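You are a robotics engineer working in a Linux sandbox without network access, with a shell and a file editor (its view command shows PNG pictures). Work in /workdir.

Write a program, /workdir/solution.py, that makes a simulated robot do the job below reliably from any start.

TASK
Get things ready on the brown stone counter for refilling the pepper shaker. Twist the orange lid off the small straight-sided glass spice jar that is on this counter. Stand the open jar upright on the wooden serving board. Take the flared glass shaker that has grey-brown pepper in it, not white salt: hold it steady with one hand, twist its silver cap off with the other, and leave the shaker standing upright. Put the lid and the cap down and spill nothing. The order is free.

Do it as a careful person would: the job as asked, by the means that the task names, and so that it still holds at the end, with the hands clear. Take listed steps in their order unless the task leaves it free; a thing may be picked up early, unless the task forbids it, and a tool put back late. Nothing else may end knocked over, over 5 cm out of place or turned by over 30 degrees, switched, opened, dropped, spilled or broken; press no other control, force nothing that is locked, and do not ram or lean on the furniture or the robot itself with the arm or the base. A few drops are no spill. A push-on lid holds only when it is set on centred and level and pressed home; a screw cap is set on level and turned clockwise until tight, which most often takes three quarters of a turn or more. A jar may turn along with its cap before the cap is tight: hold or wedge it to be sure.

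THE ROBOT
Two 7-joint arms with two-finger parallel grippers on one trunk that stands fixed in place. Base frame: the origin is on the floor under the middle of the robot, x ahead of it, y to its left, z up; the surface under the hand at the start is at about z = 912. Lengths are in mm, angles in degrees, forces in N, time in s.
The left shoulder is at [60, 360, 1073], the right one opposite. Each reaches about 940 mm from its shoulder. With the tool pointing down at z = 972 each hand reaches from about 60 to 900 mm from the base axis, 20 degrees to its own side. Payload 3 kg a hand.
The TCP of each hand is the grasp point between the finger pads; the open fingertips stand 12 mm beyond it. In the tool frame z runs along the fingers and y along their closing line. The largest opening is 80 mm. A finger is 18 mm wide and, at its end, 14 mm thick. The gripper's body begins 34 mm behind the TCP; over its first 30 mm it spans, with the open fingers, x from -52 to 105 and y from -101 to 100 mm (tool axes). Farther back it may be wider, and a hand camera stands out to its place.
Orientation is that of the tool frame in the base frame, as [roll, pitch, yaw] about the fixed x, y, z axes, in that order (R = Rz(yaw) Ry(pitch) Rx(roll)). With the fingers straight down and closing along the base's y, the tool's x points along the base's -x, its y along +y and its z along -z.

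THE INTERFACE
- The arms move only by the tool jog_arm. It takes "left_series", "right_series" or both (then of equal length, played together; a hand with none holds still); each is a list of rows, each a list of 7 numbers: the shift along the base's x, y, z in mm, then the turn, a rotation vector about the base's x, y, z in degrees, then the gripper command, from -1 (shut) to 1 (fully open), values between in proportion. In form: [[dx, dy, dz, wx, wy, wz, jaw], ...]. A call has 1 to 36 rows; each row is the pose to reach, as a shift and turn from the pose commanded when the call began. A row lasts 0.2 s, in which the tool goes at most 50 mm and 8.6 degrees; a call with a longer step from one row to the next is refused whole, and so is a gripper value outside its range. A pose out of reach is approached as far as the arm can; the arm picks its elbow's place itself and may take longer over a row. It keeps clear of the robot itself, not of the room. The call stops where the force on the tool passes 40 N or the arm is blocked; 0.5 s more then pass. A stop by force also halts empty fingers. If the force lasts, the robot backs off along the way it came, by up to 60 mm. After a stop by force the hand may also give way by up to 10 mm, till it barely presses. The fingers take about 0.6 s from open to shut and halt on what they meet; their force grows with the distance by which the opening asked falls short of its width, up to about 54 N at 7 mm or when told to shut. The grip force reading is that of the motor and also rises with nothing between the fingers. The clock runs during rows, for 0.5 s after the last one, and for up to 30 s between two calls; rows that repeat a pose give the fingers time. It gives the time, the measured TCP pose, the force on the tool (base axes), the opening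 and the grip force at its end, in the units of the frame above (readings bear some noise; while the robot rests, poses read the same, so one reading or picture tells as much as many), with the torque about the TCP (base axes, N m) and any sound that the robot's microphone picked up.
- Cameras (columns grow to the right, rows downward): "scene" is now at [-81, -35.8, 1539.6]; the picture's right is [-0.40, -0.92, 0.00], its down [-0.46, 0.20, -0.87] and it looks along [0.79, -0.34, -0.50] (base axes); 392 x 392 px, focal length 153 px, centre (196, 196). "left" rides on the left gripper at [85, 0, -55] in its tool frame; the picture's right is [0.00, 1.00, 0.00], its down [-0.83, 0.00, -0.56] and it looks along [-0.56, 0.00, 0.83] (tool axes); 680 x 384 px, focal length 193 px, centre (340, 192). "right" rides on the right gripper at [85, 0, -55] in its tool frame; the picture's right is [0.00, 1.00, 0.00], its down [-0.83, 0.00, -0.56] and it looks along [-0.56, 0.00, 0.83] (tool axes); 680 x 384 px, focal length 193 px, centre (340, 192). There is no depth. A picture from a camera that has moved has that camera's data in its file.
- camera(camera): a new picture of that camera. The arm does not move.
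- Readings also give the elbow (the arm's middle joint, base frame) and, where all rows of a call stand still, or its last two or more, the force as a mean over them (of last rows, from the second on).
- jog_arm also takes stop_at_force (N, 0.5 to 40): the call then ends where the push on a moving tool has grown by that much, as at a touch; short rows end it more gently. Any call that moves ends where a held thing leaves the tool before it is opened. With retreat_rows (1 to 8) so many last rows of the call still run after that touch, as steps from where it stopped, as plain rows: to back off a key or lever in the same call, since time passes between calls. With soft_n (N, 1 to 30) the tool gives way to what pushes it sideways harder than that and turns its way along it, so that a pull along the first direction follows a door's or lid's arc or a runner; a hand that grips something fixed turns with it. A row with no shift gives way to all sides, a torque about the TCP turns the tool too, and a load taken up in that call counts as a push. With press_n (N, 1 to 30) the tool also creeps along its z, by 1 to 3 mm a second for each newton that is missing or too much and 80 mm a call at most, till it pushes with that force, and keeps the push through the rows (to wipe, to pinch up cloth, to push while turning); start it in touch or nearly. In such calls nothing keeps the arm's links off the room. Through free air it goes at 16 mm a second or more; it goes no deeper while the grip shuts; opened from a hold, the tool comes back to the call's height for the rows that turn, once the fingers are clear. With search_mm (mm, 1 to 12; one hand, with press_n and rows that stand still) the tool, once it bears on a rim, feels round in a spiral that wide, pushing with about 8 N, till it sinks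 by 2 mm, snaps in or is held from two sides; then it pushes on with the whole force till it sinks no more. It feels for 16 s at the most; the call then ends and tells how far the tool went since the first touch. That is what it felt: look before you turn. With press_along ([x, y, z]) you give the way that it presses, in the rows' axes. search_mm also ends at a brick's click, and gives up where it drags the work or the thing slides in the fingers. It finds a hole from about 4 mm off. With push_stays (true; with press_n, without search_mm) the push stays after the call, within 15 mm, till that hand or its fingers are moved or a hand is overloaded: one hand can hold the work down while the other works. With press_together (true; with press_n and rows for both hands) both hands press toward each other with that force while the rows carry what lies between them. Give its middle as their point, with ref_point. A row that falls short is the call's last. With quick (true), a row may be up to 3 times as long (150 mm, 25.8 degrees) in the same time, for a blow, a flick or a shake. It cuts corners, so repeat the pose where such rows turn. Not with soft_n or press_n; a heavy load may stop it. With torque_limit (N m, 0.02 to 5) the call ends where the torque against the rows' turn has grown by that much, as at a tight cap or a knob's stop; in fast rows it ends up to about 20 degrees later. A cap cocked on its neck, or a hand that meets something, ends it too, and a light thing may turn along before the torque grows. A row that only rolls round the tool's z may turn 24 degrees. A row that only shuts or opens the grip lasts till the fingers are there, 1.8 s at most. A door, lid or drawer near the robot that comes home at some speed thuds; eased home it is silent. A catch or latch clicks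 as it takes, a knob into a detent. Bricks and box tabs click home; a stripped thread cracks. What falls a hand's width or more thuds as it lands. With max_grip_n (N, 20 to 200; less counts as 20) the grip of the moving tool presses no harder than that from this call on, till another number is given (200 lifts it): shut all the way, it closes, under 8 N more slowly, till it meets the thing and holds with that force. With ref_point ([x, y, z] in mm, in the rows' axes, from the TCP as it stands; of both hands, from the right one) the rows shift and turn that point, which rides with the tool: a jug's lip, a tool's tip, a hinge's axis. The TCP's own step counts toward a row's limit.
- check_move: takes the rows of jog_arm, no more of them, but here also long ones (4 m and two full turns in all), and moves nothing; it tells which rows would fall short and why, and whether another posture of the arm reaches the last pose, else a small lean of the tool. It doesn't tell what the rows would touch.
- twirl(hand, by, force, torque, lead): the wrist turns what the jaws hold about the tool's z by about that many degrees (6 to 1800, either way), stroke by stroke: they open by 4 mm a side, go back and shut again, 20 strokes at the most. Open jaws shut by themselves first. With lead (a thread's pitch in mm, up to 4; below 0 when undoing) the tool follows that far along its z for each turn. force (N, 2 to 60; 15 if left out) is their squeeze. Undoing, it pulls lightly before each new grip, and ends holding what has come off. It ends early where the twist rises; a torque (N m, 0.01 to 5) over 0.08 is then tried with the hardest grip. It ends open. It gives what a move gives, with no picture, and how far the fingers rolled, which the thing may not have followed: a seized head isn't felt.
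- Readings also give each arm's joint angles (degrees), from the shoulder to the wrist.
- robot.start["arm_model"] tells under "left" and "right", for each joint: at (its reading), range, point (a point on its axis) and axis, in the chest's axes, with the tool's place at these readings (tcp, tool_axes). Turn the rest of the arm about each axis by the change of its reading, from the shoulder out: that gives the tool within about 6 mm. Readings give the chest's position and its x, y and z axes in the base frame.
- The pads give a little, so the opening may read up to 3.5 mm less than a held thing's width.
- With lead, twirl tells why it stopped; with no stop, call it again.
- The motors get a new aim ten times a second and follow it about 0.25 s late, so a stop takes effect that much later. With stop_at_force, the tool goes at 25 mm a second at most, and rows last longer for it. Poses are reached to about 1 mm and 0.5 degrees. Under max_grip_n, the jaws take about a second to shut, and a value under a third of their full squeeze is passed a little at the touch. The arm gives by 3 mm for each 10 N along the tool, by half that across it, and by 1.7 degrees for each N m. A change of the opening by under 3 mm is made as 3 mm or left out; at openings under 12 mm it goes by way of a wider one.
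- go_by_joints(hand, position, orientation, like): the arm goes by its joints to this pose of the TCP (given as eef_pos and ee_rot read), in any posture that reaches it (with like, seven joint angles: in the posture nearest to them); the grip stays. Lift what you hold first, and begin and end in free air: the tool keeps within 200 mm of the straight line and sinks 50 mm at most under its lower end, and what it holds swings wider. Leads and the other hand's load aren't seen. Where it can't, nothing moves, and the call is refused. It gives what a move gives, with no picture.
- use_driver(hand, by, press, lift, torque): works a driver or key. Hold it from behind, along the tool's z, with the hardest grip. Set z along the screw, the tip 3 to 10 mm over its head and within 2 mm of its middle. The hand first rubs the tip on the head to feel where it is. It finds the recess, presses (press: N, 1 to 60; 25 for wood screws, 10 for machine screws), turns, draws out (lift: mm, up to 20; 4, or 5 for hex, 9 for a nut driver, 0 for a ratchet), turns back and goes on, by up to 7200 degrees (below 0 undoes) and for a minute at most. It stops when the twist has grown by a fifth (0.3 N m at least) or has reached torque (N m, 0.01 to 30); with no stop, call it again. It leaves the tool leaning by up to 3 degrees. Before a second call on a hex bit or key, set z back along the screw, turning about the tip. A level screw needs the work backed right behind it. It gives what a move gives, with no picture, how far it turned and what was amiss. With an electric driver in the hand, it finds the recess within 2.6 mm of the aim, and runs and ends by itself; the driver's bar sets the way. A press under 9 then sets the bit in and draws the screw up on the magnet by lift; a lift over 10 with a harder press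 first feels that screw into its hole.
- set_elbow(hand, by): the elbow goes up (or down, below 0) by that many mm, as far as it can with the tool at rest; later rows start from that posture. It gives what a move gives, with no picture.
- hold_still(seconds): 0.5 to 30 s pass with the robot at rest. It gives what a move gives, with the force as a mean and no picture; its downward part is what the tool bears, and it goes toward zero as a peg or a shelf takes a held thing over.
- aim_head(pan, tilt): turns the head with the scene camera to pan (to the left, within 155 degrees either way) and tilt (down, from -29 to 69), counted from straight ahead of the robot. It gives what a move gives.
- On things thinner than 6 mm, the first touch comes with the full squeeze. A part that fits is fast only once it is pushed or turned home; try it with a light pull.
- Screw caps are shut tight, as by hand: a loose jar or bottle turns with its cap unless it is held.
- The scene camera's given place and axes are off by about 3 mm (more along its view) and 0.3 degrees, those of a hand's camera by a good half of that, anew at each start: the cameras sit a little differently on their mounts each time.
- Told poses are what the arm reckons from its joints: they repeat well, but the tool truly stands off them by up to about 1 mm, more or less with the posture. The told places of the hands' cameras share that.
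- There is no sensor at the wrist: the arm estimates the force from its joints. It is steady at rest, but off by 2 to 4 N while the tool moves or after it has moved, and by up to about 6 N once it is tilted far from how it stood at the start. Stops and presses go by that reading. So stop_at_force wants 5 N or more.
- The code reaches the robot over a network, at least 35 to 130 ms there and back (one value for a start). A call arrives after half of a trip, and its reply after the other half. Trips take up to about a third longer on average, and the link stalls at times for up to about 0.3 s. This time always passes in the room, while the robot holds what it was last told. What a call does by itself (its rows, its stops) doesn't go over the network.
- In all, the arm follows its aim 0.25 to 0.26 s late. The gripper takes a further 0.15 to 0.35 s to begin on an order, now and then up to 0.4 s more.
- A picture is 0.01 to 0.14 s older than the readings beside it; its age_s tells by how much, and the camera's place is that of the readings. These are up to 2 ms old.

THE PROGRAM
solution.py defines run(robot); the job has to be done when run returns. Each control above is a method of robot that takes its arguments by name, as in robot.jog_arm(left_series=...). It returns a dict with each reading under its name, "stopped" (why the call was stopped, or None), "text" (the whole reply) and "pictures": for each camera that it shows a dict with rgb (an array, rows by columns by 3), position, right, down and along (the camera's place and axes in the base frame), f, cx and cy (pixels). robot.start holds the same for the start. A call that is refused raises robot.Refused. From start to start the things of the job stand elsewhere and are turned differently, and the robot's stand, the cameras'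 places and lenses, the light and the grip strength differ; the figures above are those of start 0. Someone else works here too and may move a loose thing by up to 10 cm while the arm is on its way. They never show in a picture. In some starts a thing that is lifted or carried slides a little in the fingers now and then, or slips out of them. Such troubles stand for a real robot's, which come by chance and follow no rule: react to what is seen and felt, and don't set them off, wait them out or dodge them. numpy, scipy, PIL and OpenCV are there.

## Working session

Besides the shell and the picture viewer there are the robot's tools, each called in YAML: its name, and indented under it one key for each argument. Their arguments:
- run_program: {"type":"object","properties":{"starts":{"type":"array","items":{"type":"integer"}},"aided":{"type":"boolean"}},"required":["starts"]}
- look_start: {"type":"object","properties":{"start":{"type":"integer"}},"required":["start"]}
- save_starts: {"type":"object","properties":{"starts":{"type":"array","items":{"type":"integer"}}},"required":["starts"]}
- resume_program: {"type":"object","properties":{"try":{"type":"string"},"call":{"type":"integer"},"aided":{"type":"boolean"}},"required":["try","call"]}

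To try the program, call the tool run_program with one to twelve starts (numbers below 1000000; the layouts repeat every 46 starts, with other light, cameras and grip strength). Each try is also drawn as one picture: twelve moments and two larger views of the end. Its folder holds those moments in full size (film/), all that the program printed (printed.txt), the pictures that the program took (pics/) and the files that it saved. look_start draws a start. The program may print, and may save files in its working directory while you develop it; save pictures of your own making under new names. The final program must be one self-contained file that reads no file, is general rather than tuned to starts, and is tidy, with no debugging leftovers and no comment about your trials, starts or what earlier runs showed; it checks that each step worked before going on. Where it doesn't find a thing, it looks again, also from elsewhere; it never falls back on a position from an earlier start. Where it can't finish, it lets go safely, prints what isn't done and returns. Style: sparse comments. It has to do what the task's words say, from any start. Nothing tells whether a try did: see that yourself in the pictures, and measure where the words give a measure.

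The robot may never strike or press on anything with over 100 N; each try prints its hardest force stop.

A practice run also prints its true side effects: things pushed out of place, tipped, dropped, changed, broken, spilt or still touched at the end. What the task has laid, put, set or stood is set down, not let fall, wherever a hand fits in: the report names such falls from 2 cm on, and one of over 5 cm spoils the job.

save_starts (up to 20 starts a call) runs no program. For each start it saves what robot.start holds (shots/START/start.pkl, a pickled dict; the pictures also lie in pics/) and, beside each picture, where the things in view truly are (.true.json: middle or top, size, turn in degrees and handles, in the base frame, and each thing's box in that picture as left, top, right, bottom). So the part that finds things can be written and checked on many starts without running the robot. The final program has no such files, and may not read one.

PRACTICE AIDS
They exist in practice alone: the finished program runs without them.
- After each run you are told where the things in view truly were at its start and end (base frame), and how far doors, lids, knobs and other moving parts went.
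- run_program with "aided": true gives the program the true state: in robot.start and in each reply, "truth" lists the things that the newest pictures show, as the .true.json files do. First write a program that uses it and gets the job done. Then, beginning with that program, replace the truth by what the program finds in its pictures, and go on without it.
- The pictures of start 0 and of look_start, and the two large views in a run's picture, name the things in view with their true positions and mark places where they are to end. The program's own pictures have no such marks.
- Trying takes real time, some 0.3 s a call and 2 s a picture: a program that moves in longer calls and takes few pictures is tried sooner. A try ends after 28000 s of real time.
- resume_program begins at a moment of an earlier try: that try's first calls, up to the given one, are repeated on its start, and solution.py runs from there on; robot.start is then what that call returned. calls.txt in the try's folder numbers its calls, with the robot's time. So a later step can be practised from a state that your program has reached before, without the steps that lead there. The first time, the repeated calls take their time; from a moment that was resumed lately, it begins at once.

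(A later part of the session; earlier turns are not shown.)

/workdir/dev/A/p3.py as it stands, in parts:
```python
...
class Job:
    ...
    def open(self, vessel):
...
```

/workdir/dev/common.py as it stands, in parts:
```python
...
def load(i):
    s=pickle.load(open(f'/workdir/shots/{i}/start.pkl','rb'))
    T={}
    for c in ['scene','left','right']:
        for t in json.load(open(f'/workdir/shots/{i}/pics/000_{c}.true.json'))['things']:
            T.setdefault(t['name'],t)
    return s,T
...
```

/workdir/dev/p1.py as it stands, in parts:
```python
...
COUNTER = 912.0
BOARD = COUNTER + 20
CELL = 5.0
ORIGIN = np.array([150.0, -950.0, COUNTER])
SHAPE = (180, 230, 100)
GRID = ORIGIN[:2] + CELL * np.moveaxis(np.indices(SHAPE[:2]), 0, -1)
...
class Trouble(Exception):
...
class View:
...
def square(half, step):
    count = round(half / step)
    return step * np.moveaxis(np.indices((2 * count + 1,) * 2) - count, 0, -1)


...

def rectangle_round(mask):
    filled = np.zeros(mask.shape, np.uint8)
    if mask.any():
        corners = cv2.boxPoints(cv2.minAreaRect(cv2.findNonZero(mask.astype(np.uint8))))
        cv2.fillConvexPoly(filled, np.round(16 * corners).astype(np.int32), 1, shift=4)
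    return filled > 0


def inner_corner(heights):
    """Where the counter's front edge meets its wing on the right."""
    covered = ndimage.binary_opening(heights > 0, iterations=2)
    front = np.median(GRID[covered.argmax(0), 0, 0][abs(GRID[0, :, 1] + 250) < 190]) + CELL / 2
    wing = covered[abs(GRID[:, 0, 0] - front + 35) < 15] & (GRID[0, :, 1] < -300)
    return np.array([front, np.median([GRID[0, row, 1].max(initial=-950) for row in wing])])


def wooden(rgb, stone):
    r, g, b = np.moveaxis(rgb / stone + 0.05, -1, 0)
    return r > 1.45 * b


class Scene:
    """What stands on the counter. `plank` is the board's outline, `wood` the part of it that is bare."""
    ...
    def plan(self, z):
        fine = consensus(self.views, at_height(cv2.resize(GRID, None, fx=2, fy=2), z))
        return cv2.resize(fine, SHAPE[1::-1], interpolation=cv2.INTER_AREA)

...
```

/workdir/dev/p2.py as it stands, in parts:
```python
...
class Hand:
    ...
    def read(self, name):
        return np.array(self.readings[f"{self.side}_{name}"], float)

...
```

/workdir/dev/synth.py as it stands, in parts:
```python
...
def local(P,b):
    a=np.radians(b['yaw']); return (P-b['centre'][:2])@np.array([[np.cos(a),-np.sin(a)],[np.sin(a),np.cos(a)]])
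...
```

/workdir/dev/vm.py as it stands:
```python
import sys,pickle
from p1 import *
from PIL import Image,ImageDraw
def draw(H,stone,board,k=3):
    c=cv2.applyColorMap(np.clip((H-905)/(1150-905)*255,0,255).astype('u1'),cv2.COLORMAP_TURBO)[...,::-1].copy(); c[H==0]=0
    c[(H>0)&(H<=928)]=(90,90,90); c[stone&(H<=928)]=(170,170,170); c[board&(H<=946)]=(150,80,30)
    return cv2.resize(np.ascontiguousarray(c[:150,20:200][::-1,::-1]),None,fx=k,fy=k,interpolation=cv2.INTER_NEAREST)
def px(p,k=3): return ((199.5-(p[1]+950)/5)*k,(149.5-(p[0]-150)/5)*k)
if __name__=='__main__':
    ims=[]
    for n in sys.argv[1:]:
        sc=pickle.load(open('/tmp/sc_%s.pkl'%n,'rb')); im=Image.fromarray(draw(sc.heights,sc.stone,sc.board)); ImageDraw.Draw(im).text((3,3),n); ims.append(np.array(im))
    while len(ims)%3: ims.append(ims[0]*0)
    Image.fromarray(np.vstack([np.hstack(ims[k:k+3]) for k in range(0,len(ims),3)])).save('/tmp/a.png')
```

```bash
cd /workdir/dev; cat common.py; cat tp3.py; cat synth.py
```

```text
import pickle,json,numpy as np,cv2
def load(i):
    s=pickle.load(open(f'/workdir/shots/{i}/start.pkl','rb'))
    T={}
    for c in ['scene','left','right']:
        for t in json.load(open(f'/workdir/shots/{i}/pics/000_{c}.true.json'))['things']:
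            T.setdefault(t['name'],t)
    return s,T
def proj(p,X):
    d=np.asarray(X,float)-np.asarray(p['position'])
    z=d@np.asarray(p['along'])
    return np.stack([p['cx']+p['f']*(d@np.asarray(p['right']))/z,p['cy']+p['f']*(d@np.asarray(p['down']))/z],-1),z
def ortho(p,z=912,x0=100,x1=1000,y0=-900,y1=300,res=1.0):
    xs=np.arange(x1,x0,-res); ys=np.arange(y1,y0,-res)
    X,Y=np.meshgrid(xs,ys,indexing='ij')
    uv,d=proj(p,np.stack([X,Y,np.full_like(X,z)],-1))
    uv[d<=0]=-10
    return cv2.remap(p['rgb'],(uv[...,0]-.5).astype('f4'),(uv[...,1]-.5).astype('f4'),cv2.INTER_CUBIC)
REF={'stone counter spray bottle':(440,-583),'stone counter spray trigger':(481,-578),'kettle whistle cap':(700,77),'blue sponge':(279,-697),'kettle lid':(700,200)}
def room(T):
    for n,r in REF.items():
        if n in T: return np.round((np.array(T[n]['centre'][:2])-r)/50)*50
    print(list(T)); return np.zeros(2)
from PIL import Image
def pic(path):
    p=json.load(open(path.replace('.png','.json')))
    for k in('position','right','down','along'): p[k]=np.array(p[k],float)
    p['rgb']=np.array(Image.open(path).convert('RGB')); return p
def ray(p,u,v):
    d=p['along']+p['right']*(u-p['cx'])/p['f']+p['down']*(v-p['cy'])/p['f']; return d/np.linalg.norm(d)
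def tri(obs):
    A=np.zeros((3,3));b=np.zeros(3)
    for p,u,v in obs:
        d=ray(p,u,v);M=np.eye(3)-np.outer(d,d);A+=M;b+=M@p['position']
    return np.linalg.solve(A,b)
def plane_view(p,o,ex,ey,w,h,res):
    a,b=np.meshgrid(np.arange(w)*res,np.arange(h)*res)
    X=np.array(o,float)+a[...,None]*np.array(ex)+b[...,None]*np.array(ey)
    uv,d=proj(p,X); uv[d<=0]=-10
    return cv2.remap(p['rgb'],(uv[...,0]-.5).astype('f4'),(uv[...,1]-.5).astype('f4'),cv2.INTER_CUBIC)
"""Plan the whole job on real or synthetic maps, without the robot."""
import sys,time,pickle,glob
import p1
exec(open('p1.py').read()+open('p2.py').read()+open('p3.py').read())
np.set_printoptions(precision=0,suppress=True,linewidth=200)
from PIL import Image,ImageDraw
from vm import draw,px
class FH:
    def __init__(s,p): s.pose=p; s.opening=80
def f(p): return ','.join('%.0f'%v for v in p)
def scene(n):
    if '_' in n:
        o=pickle.load(open('/tmp/sc_%s.pkl'%n,'rb')); sc=Scene.__new__(Scene); sc.views=[View(v.image,v.position,v.axes,v.lens) for v in o.views]; sc.colour=o.colour; sc.wood=o.board; sc.heights=o.heights
    else:
        import synth; o=synth.synth(int(n)); sc=Scene.__new__(Scene); sc.wood=o.board; sc.heights=o.heights
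        sc.find=lambda t:[o.tops[t.name]]
    sc.plank=rectangle_round(sc.wood); return sc
def along(j,w,o,l):
    P=np.concatenate([np.linspace(p,q,60) for p,q in zip(w,w[1:])]); g=j.space.gaps(P,o,l)
    if l is None: return '%.0f'%g.min()
    return 'hand %.0f load %.0f z %.0f'%(g[:,:-3].min(),g[:,-1].min()-10,(P[:,2]-l.grip-912).max())
def trav(j,goal):
    w=[at_level(j.right.pose,max(j.right.pose[2],HOVER_HEIGHT)),goal]
    if j.space.room(between(*w,40),80).min()<20: w=Roadmap(j.space,w[0],goal[4],80).way(goal)
    j.right.pose=goal; return along(j,w,80,None)
ims=[]
for n in sys.argv[1:]:
    t=time.time(); j=Job.__new__(Job); j.corner=None; j.places={}; j.homes={}; j.opened=set(); j.right=FH(None); j.left=FH(WAITING); sc=scene(n); j.take_in(sc)
    im=Image.fromarray(draw(sc.heights,sc.heights*0>0,sc.wood)); d=ImageDraw.Draw(im); d.text((3,3),n)
    def show(w,l,col):
        for p,q in zip(w,w[1:]): d.line([px(p),px(q)],fill=col if max(p[2],q[2])-l.grip<920 else 'white',width=2)
        c=px(w[-1]); r=l.radius*.6; d.ellipse([c[0]-r,c[1]-r,c[0]+r,c[1]+r],outline=col,width=2)
    todo=[JAR,SHAKER]
    try:
      while todo:
        V=min(todo,key=j.effort); todo.remove(V); col='orange' if V is JAR else 'magenta'; top=j.places[V.shut]; j.right.pose=pose_at((j.corner[0]+180,-450,1240),0,-25)
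        hold,c=j.choose_hold(V,top); out='%s %s hold %s c%.0f'%(n,V.cover.name,f([*(hold[:2]-[j.corner[0],0]),90-hold[3]]),c)
        j.erase(V.shut,top); g=j.choose_grasp(V.shut,top,range(-30,31,10)); out+=' g %s r%.0f in %s'%(f(g[3:]),j.column(g,80),trav(j,at_level(g,HOVER_HEIGHT)))
        w=j.plan(V.shut,g,hold); out+=' | %s'%along(j,w,V.shut.width,V.shut); show(w,V.shut,col)
        top=at_height(hold,912+V.shut.height); j.mark(at_height(top,1012),V.open.radius+3); del j.places[V.shut]; j.left.pose=hold; j.left.opening=0; j.update_space()
        last=pose_at(top-2.5*UP,azimuth(top)+STROKE[1]); j.right.pose=last; w=j.plan(V.cover,last); out+=' | cov %s r%.0f'%(along(j,w,V.cover.width,V.cover)[:-6],j.column(raised(w[-1],-7),80)); show(w,V.cover,col)
        j.note(V.cover,at_height(w[-1],912+V.cover.height)); j.right.pose=w[-1]; T=V.open; top=at_height(top,1012)
        tilt=j.choose_spot(T,(0,-10,-20))[4] if V is JAR else 0
        j.erase(T,top); g=j.choose_grasp(T,top,(tilt,),T.width+14); out+=' | back %s r%.0f in %s'%(f(g[3:]),j.column(g,T.width+14),trav(j,at_level(g,HOVER_HEIGHT)))
        j.left.opening=80; j.update_space(); j.right.pose=g; w=j.plan(T,g); e=w[-1]; lv=j.scene.level(e); show(w,T,col)
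        out+=' | %s r%.0f free %.0f'%(along(j,w,T.width,T),j.column(at_level(e,lv+T.grip),80),j.space.free[lv][cell_of(e[:2])])
        if V is SHAKER: out+=' away %.0f'%length(e[:2]-j.homes[V][:2])
        j.note(T,at_height(e,lv+100)); print(out,'%.0fs'%(time.time()-t),flush=True)
    except Trouble as e: print(out,'TROUBLE',e,flush=True)
    ims.append(np.array(im))
while len(ims)%3: ims.append(ims[0]*0)
Image.fromarray(np.vstack([np.hstack(ims[k:k+3]) for k in range(0,len(ims),3)])).save('/tmp/plan.png')
import pickle,os
from common import load,room
from p1 import *
if not os.path.exists('/tmp/base.pkl'):
    S,T=pickle.load(open('/tmp/sw.pkl','rb'))['49']; sc=Scene([[View(*v) for v in w] for w in S])
    pickle.dump((sc.heights,sc.board,sc.stone,T),open('/tmp/base.pkl','wb'))
H0,B0,S0,T0=pickle.load(open('/tmp/base.pkl','rb'))
def local(P,b):
    a=np.radians(b['yaw']); return (P-b['centre'][:2])@np.array([[np.cos(a),-np.sin(a)],[np.sin(a),np.cos(a)]])
def world(L,b):
    a=np.radians(b['yaw']); return L@np.array([[np.cos(a),-np.sin(a)],[np.sin(a),np.cos(a)]]).T+b['centre'][:2]
b0=T0['wooden serving board']
Hb=H0.copy(); Hb[(abs(local(GRID,b0))<[160,96]).all(-1)]=915
for n in('spice jar','pepper shaker'): Hb[length(GRID-T0[n]['centre'][:2])<45]=915
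class Sc: pass
def synth(i):
    s,T=load(i); off=room(T); sc=Sc(); sc.corner=np.array([320,-485])+off
    H=Hb[cell_of(GRID-off+[100,0])].copy(); b=T['wooden serving board']; L=local(GRID,b); m=(abs(L)<[147,83]).all(-1)
    src=cell_of(world(L,b0)); H[m]=np.maximum(H[m],np.maximum(H0[src][m],934)); sc.board=B0[src]&m
    tops={}
    for n,V in(('spice jar',JAR.shut),('pepper shaker',SHAKER.shut)):
        H[length(GRID-T[n]['centre'][:2])<V.radius+4]=1017; tops[n]=at_height(T[n]['centre'],912+V.height)
    sc.heights=H; sc.stone=(H>0)&(H<928)&(GRID[...,1]<-20+off[1]); sc.tops=tops; sc.T=T
    return sc
```

```bash
cd /workdir/dev; ls /tmp/sc_*.pkl | tr '\n' ' '; ls ../runs; cat vm.py; cat mp.py
```

```text
/tmp/sc_010_11_0.pkl /tmp/sc_010_12_0.pkl /tmp/sc_010_14_0.pkl /tmp/sc_010_26_0.pkl /tmp/sc_010_33_0.pkl /tmp/sc_010_34_0.pkl /tmp/sc_010_35_0.pkl /tmp/sc_010_39_0.pkl /tmp/sc_010_40_0.pkl /tmp/sc_010_49_0.pkl /tmp/sc_015_14_0.pkl /tmp/sc_015_14_1.pkl /tmp/sc_015_17_0.pkl /tmp/sc_015_17_1.pkl /tmp/sc_015_26_0.pkl /tmp/sc_015_26_1.pkl /tmp/sc_015_2_0.pkl /tmp/sc_015_2_1.pkl /tmp/sc_015_34_0.pkl /tmp/sc_015_34_1.pkl /tmp/sc_015_34_2.pkl /tmp/sc_015_35_0.pkl /tmp/sc_015_35_1.pkl /tmp/sc_015_35_2.pkl /tmp/sc_015_36_0.pkl /tmp/sc_015_36_1.pkl /tmp/sc_015_3_0.pkl /tmp/sc_015_40_0.pkl /tmp/sc_015_40_1.pkl /tmp/sc_015_43_0.pkl /tmp/sc_015_43_1.pkl /tmp/sc_015_44_0.pkl /tmp/sc_015_44_1.pkl /tmp/sc_015_8_0.pkl /tmp/sc_015_8_1.pkl /tmp/sc_018_0_1.pkl 004_start0
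005_start0
006_start0
007_start1
007_start3
007_start4
007_start5
007_start6
007_start7
008_start4
008_start6
009_start4
009_start6
010_start11
010_start12
010_start14
010_start26
010_start33
010_start34
010_start35
010_start39
010_start40
010_start49
011_start4
012_start0
012_start1
013_start0
013_start1
014_start0
015_start14
015_start17
015_start2
015_start26
015_start3
015_start34
015_start35
015_start36
015_start40
015_start43
015_start44
015_start8
016_start3
017_start0
018_start0
018_start3
018_start35
018_start39
import sys,pickle
from p1 import *
from PIL import Image,ImageDraw
def draw(H,stone,board,k=3):
    c=cv2.applyColorMap(np.clip((H-905)/(1150-905)*255,0,255).astype('u1'),cv2.COLORMAP_TURBO)[...,::-1].copy(); c[H==0]=0
    c[(H>0)&(H<=928)]=(90,90,90); c[stone&(H<=928)]=(170,170,170); c[board&(H<=946)]=(150,80,30)
    return cv2.resize(np.ascontiguousarray(c[:150,20:200][::-1,::-1]),None,fx=k,fy=k,interpolation=cv2.INTER_NEAREST)
def px(p,k=3): return ((199.5-(p[1]+950)/5)*k,(149.5-(p[0]-150)/5)*k)
if __name__=='__main__':
    ims=[]
    for n in sys.argv[1:]:
        sc=pickle.load(open('/tmp/sc_%s.pkl'%n,'rb')); im=Image.fromarray(draw(sc.heights,sc.stone,sc.board)); ImageDraw.Draw(im).text((3,3),n); ims.append(np.array(im))
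    while len(ims)%3: ims.append(ims[0]*0)
    Image.fromarray(np.vstack([np.hstack(ims[k:k+3]) for k in range(0,len(ims),3)])).save('/tmp/a.png')
import sys
from PIL import Image, ImageDraw
out=sys.argv[1]; nc=int(sys.argv[2]); fs=sys.argv[3:]
ims=[Image.open(f).convert('RGB') for f in fs]
w=max(i.size[0] for i in ims); h=max(i.size[1] for i in ims)
nr=(len(ims)+nc-1)//nc
M=Image.new('RGB',(w*nc,h*nr))
for k,im in enumerate(ims):
    ImageDraw.Draw(im).text((4,4),fs[k].split('/')[-1],fill=(255,255,0))
    M.paste(im,((k%nc)*w,(k//nc)*h))
M.save(out)
```

```bash
cd /workdir/dev; cat > tbd.py <<'EOF'
"""board fit on cached scenes"""
import sys,pickle,glob,os,time
from common import load
from p1 import *
from PIL import Image
def raw(n):
    o=pickle.load(open('/tmp/sc_%s.pkl'%n,'rb')); return [View(v.image,v.position,v.axes,v.lens) for v in o.views],o.heights
if __name__=='__main__':
    names=[os.path.basename(f)[3:-4] for f in sorted(glob.glob('/tmp/sc_*.pkl'))]
    out={}
    for n in names:
        sc=Scene.__new__(Scene); sc.views,sc.heights=raw(n)
        out[n]=(sc.heights,sc.plan(COUNTER),sc.plan(BOARD))
    pickle.dump(out,open('/tmp/plans.pkl','wb'))
EOF
time python tbd.py
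cat > tbd2.py <<'EOF'
import pickle,sys
from common import load
from p1 import *
from PIL import Image,ImageDraw
P=pickle.load(open('/tmp/plans.pkl','rb')); ims=[]
for n,(H,low,high) in P.items():
    level = ndimage.binary_closing((H > 0) & (H < COUNTER + 16)); col=np.median(low[level & (abs(GRID[..., 1] + 300) < 250)], 0)
    r,g,b=np.moveaxis(high/col+0.05,-1,0)
    im=np.dstack([np.clip((r/b-0.8)*255/1.5,0,255)]*3); im[r>1.45*b,2]=0; im[H==0,0]=0
    im=Image.fromarray(cv2.resize(np.ascontiguousarray(im.astype('u1')[20:150,50:190][::-1,::-1]),None,fx=2,fy=2,interpolation=0)); ImageDraw.Draw(im).text((3,3),n,fill='red'); ims.append(np.array(im))
while len(ims)%6: ims.append(ims[0]*0)
Image.fromarray(np.vstack([np.hstack(ims[k:k+6]) for k in range(0,len(ims),6)])).save('/tmp/a.png')
EOF
python tbd2.py
```

```text
real	0m58.017s
user	0m35.756s
sys	0m25.953s
```

View /tmp/a.png

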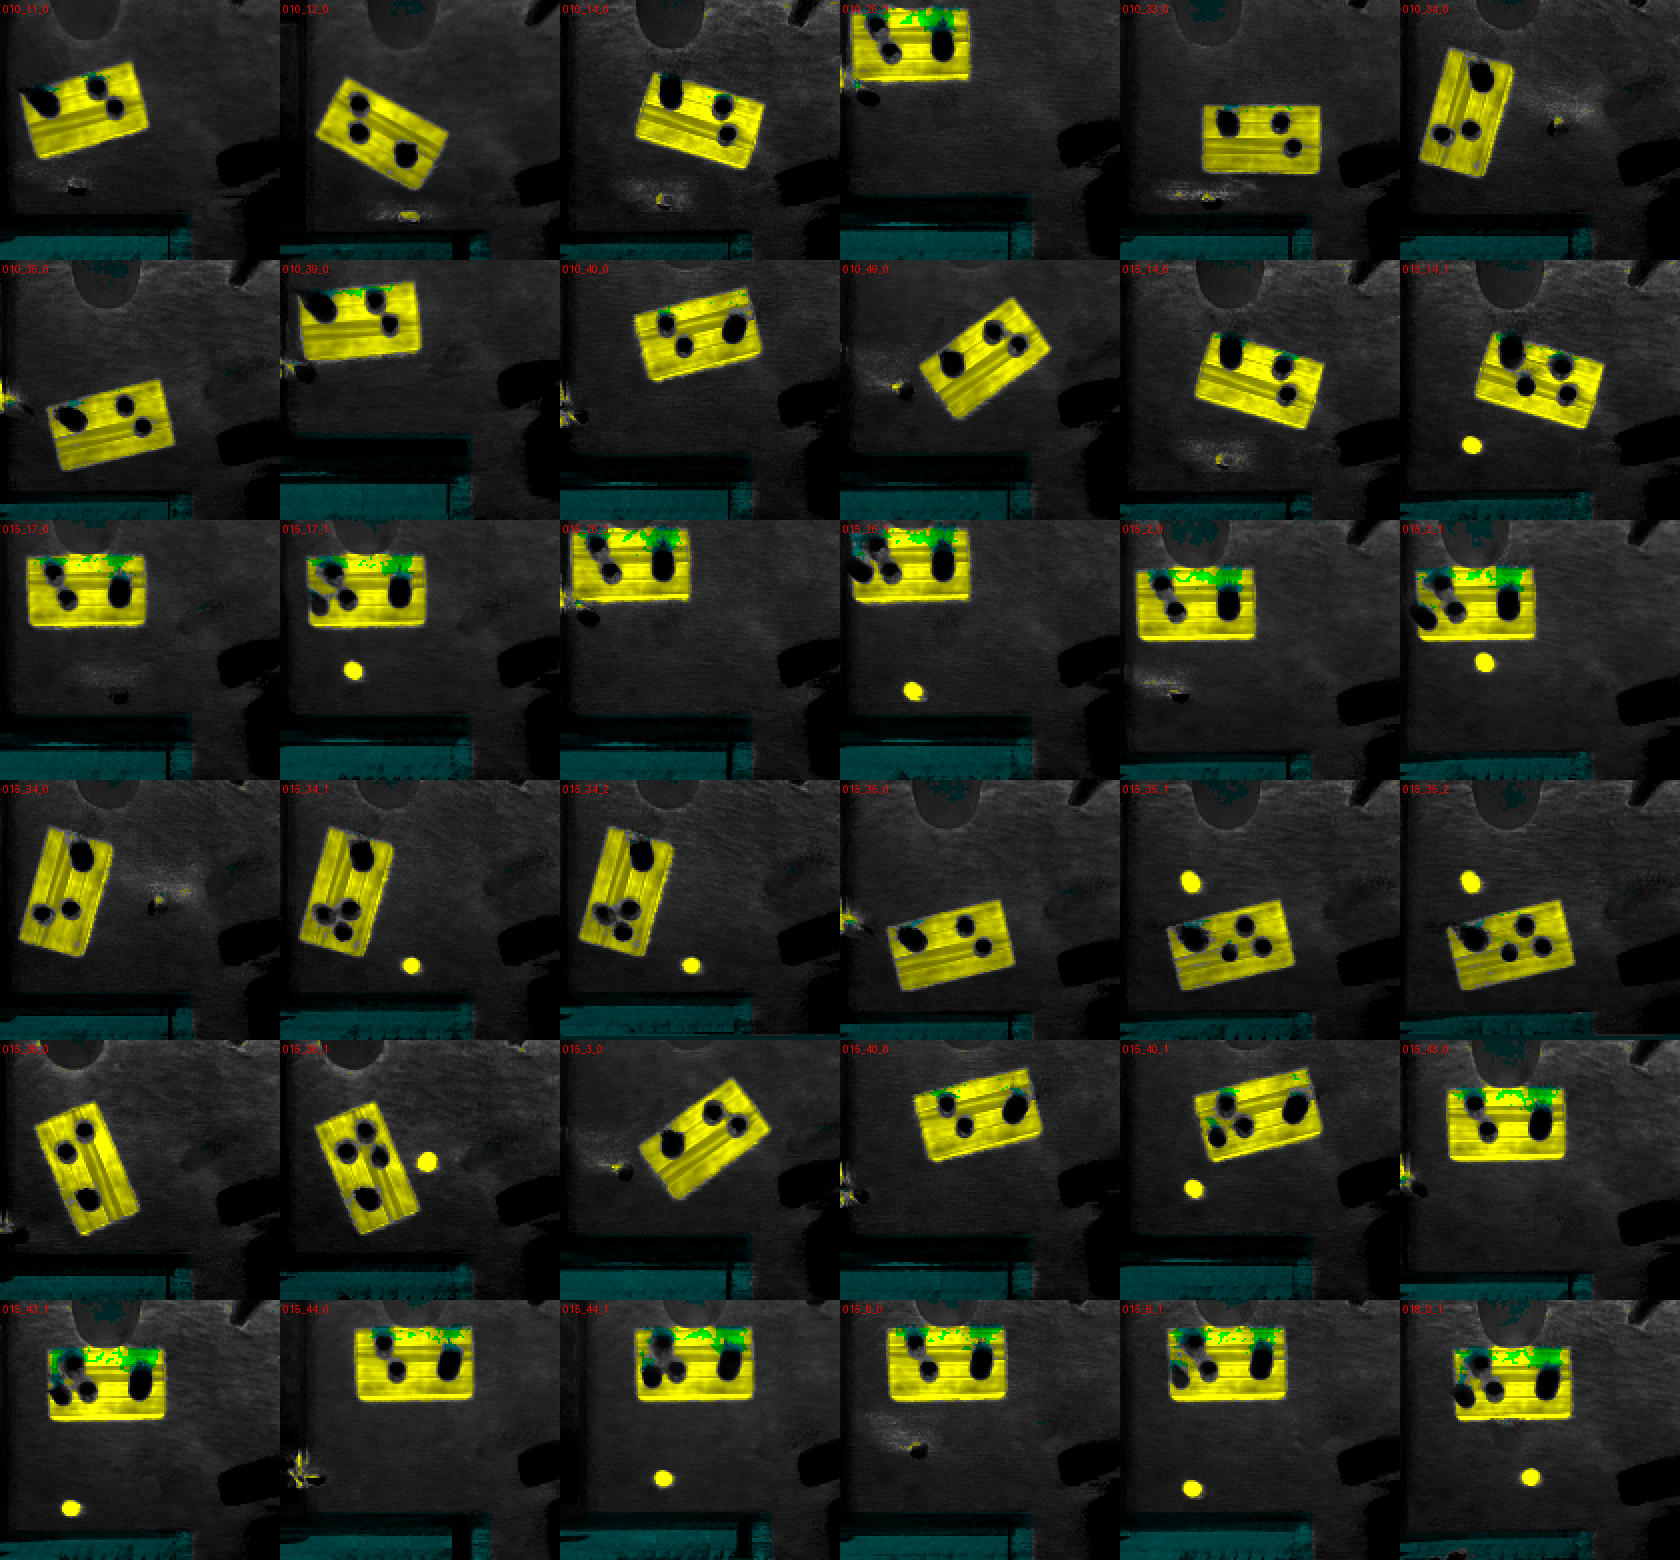

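```bash
cd /workdir/dev; python - <<'EOF'
s=open('p1.py').read()
a=s.index('def rectangle_round'); b=s.index('def inner_corner')
s=s[:a]+'''def board_inset(wood):
    """How far each cell lies inside the rectangle of the board's size that fits the wood best."""
    def depth(offsets, angle):
        c, s = np.cos(angle), np.sin(angle)
        return (BOARD_SIZE / 2 - abs(offsets @ [[c, -s], [s, c]])).min(-1)

    def fit(angle):
        inside = depth(square(185, CELL), angle)
        model = (inside / CELL * 2).clip(-1, 1) * (inside > -20)
        return cv2.filter2D(np.float32(wood), -1, model, borderType=cv2.BORDER_CONSTANT)

    angles = np.radians(np.arange(0, 180, 1.5))
    scores = np.array([fit(angle) for angle in angles])
    if scores.max() < 0.4 * BOARD_SIZE.prod() / CELL ** 2:
        raise Trouble("the serving board isn't to be found")
    turn, *middle = np.unravel_index(scores.argmax(), scores.shape)
    return depth(GRID - GRID[tuple(middle)], angles[turn])


'''+s[b:]
s=s.replace('''BOARD = COUNTER + 20
''','''BOARD = COUNTER + 20
BOARD_SIZE = np.array([290.0, 162.0])
''')
open('p1.py','w').write(s)
EOF
cat > tbd3.py <<'EOF'
import pickle,sys,time
from common import load
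from p1 import *
from synth import local
P=pickle.load(open('/tmp/plans.pkl','rb')); ims=[]
for n,(H,low,high) in P.items():
    level = ndimage.binary_closing((H > 0) & (H < COUNTER + 16)); col=np.median(low[level & (abs(GRID[..., 1] + 300) < 250)], 0)
    t=time.time(); w=wooden(high,col); d=board_inset(w); T=load(int(n.split('_')[1])%46)[1]['wooden serving board']
    dt=([145,81]-abs(local(GRID,T))).min(-1); m=dt>0
    print(n,'max err %.1f'%abs(d-dt)[m].max(),(GRID[d>0].mean(0)-T['centre'][:2]).round(1),'cover %.2f'%w[d>0].mean(),T['size'],'%.2fs'%(time.time()-t))
EOF
python tbd3.py
```

```text
010_11_0 max err 17.2 [-10.  -1.] cover 0.79 [290.0, 162.0, 20.0] 1.80s
010_12_0 max err 6.2 [-3.  5.] cover 0.80 [290.0, 162.0, 20.0] 1.61s
010_14_0 max err 10.7 [-9.  3.] cover 0.80 [290.0, 162.0, 20.0] 1.53s
010_26_0 max err 12.2 [-11.  -1.] cover 0.76 [290.0, 162.0, 20.0] 1.48s
010_33_0 max err 5.0 [-4. -5.] cover 0.82 [290.0, 162.0, 20.0] 1.63s
010_34_0 max err 6.6 [-3. -6.] cover 0.77 [290.0, 162.0, 20.0] 1.47s
010_35_0 max err 5.1 [ 0. -1.] cover 0.79 [290.0, 162.0, 20.0] 1.48s
010_39_0 max err 14.1 [-10.  -3.] cover 0.79 [290.0, 162.0, 20.0] 1.50s
010_40_0 max err 4.2 [-5.  3.] cover 0.79 [290.0, 162.0, 20.0] 1.47s
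010_49_0 max err 6.8 [-4.  0.] cover 0.80 [290.0, 162.0, 20.0] 1.50s
015_14_0 max err 11.9 [-9.  3.] cover 0.81 [290.0, 162.0, 20.0] 1.57s
015_14_1 max err 11.9 [-9.  3.] cover 0.73 [290.0, 162.0, 20.0] 1.49s
015_17_0 max err 6.4 [-4.  0.] cover 0.78 [290.0, 162.0, 20.0] 1.57s
015_17_1 max err 11.4 [-9.  0.] cover 0.69 [290.0, 162.0, 20.0] 1.48s
015_26_0 max err 18.5 [-16.  -1.] cover 0.76 [290.0, 162.0, 20.0] 1.48s
015_26_1 max err 18.7 [-16.  -6.] cover 0.66 [290.0, 162.0, 20.0] 1.45s
015_2_0 max err 15.5 [-11.   4.] cover 0.77 [290.0, 162.0, 20.0] 1.45s
015_2_1 max err 15.8 [-11.  -1.] cover 0.69 [290.0, 162.0, 20.0] 1.51s
015_34_0 max err 6.6 [-3. -6.] cover 0.77 [290.0, 162.0, 20.0] 1.48s
015_34_1 max err 6.6 [-3. -6.] cover 0.71 [290.0, 162.0, 20.0] 1.52s
015_34_2 max err 10.3 [-3. -6.] cover 0.70 [290.0, 162.0, 20.0] 1.45s
015_35_0 max err 6.3 [-5. -1.] cover 0.79 [290.0, 162.0, 20.0] 1.44s
015_35_1 max err 9.9 [-5. -1.] cover 0.71 [290.0, 162.0, 20.0] 1.46s
015_35_2 max err 5.1 [ 0. -1.] cover 0.71 [290.0, 162.0, 20.0] 1.48s
015_36_0 max err 3.3 [2. 2.] cover 0.82 [290.0, 162.0, 20.0] 1.47s
015_36_1 max err 3.3 [2. 2.] cover 0.72 [290.0, 162.0, 20.0] 1.45s
015_3_0 max err 6.8 [-4.  0.] cover 0.80 [290.0, 162.0, 20.0] 1.45s
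015_40_0 max err 7.9 [-5.  3.] cover 0.79 [290.0, 162.0, 20.0] 1.56s
015_40_1 max err 10.2 [-10.  -2.] cover 0.71 [290.0, 162.0, 20.0] 1.56s
015_43_0 max err 18.6 [-16.  -3.] cover 0.78 [290.0, 162.0, 20.0] 1.60s
015_43_1 max err 18.6 [-16.  -3.] cover 0.67 [290.0, 162.0, 20.0] 1.46s
015_44_0 max err 18.5 [-16.  -1.] cover 0.78 [290.0, 162.0, 20.0] 1.46s
015_44_1 max err 18.5 [-16.  -1.] cover 0.68 [290.0, 162.0, 20.0] 1.46s
015_8_0 max err 18.3 [-16.   1.] cover 0.78 [290.0, 162.0, 20.0] 1.47s
015_8_1 max err 18.6 [-16.  -4.] cover 0.69 [290.0, 162.0, 20.0] 1.48s
018_0_1 max err 8.5 [-6.  0.] cover 0.68 [290.0, 162.0, 20.0] 1.46s
```

```bash
cd /workdir/dev; sed -i 's/w=wooden(high,col)/w=wooden(high,col)\&wooden(low,col)/' tbd3.py; python tbd3.py | cut -c1-60 | paste - -
```

```text
010_11_0 max err 4.0 [ 0. -1.] cover 0.75 [290.0, 162.0, 20.	010_12_0 max err 6.0 [2. 5.] cover 0.76 [290.0, 162.0, 20.0]
010_14_0 max err 2.7 [ 1. -2.] cover 0.77 [290.0, 162.0, 20.	010_26_0 max err 2.2 [-1. -1.] cover 0.70 [290.0, 162.0, 20.
010_33_0 max err 5.0 [-4. -5.] cover 0.77 [290.0, 162.0, 20.	010_34_0 max err 2.6 [-3. -1.] cover 0.72 [290.0, 162.0, 20.
010_35_0 max err 5.1 [ 0. -1.] cover 0.76 [290.0, 162.0, 20.	010_39_0 max err 3.0 [ 0. -3.] cover 0.74 [290.0, 162.0, 20.
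010_40_0 max err 4.8 [0. 3.] cover 0.75 [290.0, 162.0, 20.0]	010_49_0 max err 0.8 [1. 0.] cover 0.75 [290.0, 162.0, 20.0]
015_14_0 max err 3.8 [1. 3.] cover 0.77 [290.0, 162.0, 20.0]	015_14_1 max err 3.8 [1. 3.] cover 0.67 [290.0, 162.0, 20.0]
015_17_0 max err 2.2 [1. 0.] cover 0.73 [290.0, 162.0, 20.0]	015_17_1 max err 2.2 [1. 0.] cover 0.61 [290.0, 162.0, 20.0]
015_26_0 max err 2.2 [-1. -1.] cover 0.71 [290.0, 162.0, 20.	015_26_1 max err 6.6 [-1. -6.] cover 0.59 [290.0, 162.0, 20.
015_2_0 max err 4.7 [-1.  4.] cover 0.72 [290.0, 162.0, 20.0	015_2_1 max err 5.8 [-1. -1.] cover 0.62 [290.0, 162.0, 20.0
015_34_0 max err 2.6 [-3. -1.] cover 0.72 [290.0, 162.0, 20.	015_34_1 max err 2.6 [-3. -1.] cover 0.64 [290.0, 162.0, 20.
015_34_2 max err 2.2 [ 2. -1.] cover 0.63 [290.0, 162.0, 20.	015_35_0 max err 1.6 [ 0. -1.] cover 0.76 [290.0, 162.0, 20.
015_35_1 max err 1.6 [ 0. -1.] cover 0.65 [290.0, 162.0, 20.	015_35_2 max err 1.6 [ 0. -1.] cover 0.66 [290.0, 162.0, 20.
015_36_0 max err 3.3 [2. 2.] cover 0.79 [290.0, 162.0, 20.0]	015_36_1 max err 5.8 [2. 2.] cover 0.67 [290.0, 162.0, 20.0]
015_3_0 max err 4.4 [1. 0.] cover 0.73 [290.0, 162.0, 20.0] 	015_40_0 max err 4.8 [0. 3.] cover 0.74 [290.0, 162.0, 20.0]
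015_40_1 max err 1.9 [ 0. -2.] cover 0.63 [290.0, 162.0, 20.	015_43_0 max err 3.7 [-1. -3.] cover 0.74 [290.0, 162.0, 20.
015_43_1 max err 3.7 [-1. -3.] cover 0.60 [290.0, 162.0, 20.	015_44_0 max err 4.7 [-1.  4.] cover 0.73 [290.0, 162.0, 20.
015_44_1 max err 2.2 [-1. -1.] cover 0.61 [290.0, 162.0, 20.	015_8_0 max err 5.2 [4. 1.] cover 0.74 [290.0, 162.0, 20.0] 
015_8_1 max err 5.2 [4. 1.] cover 0.61 [290.0, 162.0, 20.0] 	018_0_1 max err 3.5 [-1.  0.] cover 0.60 [290.0, 162.0, 20.0
```

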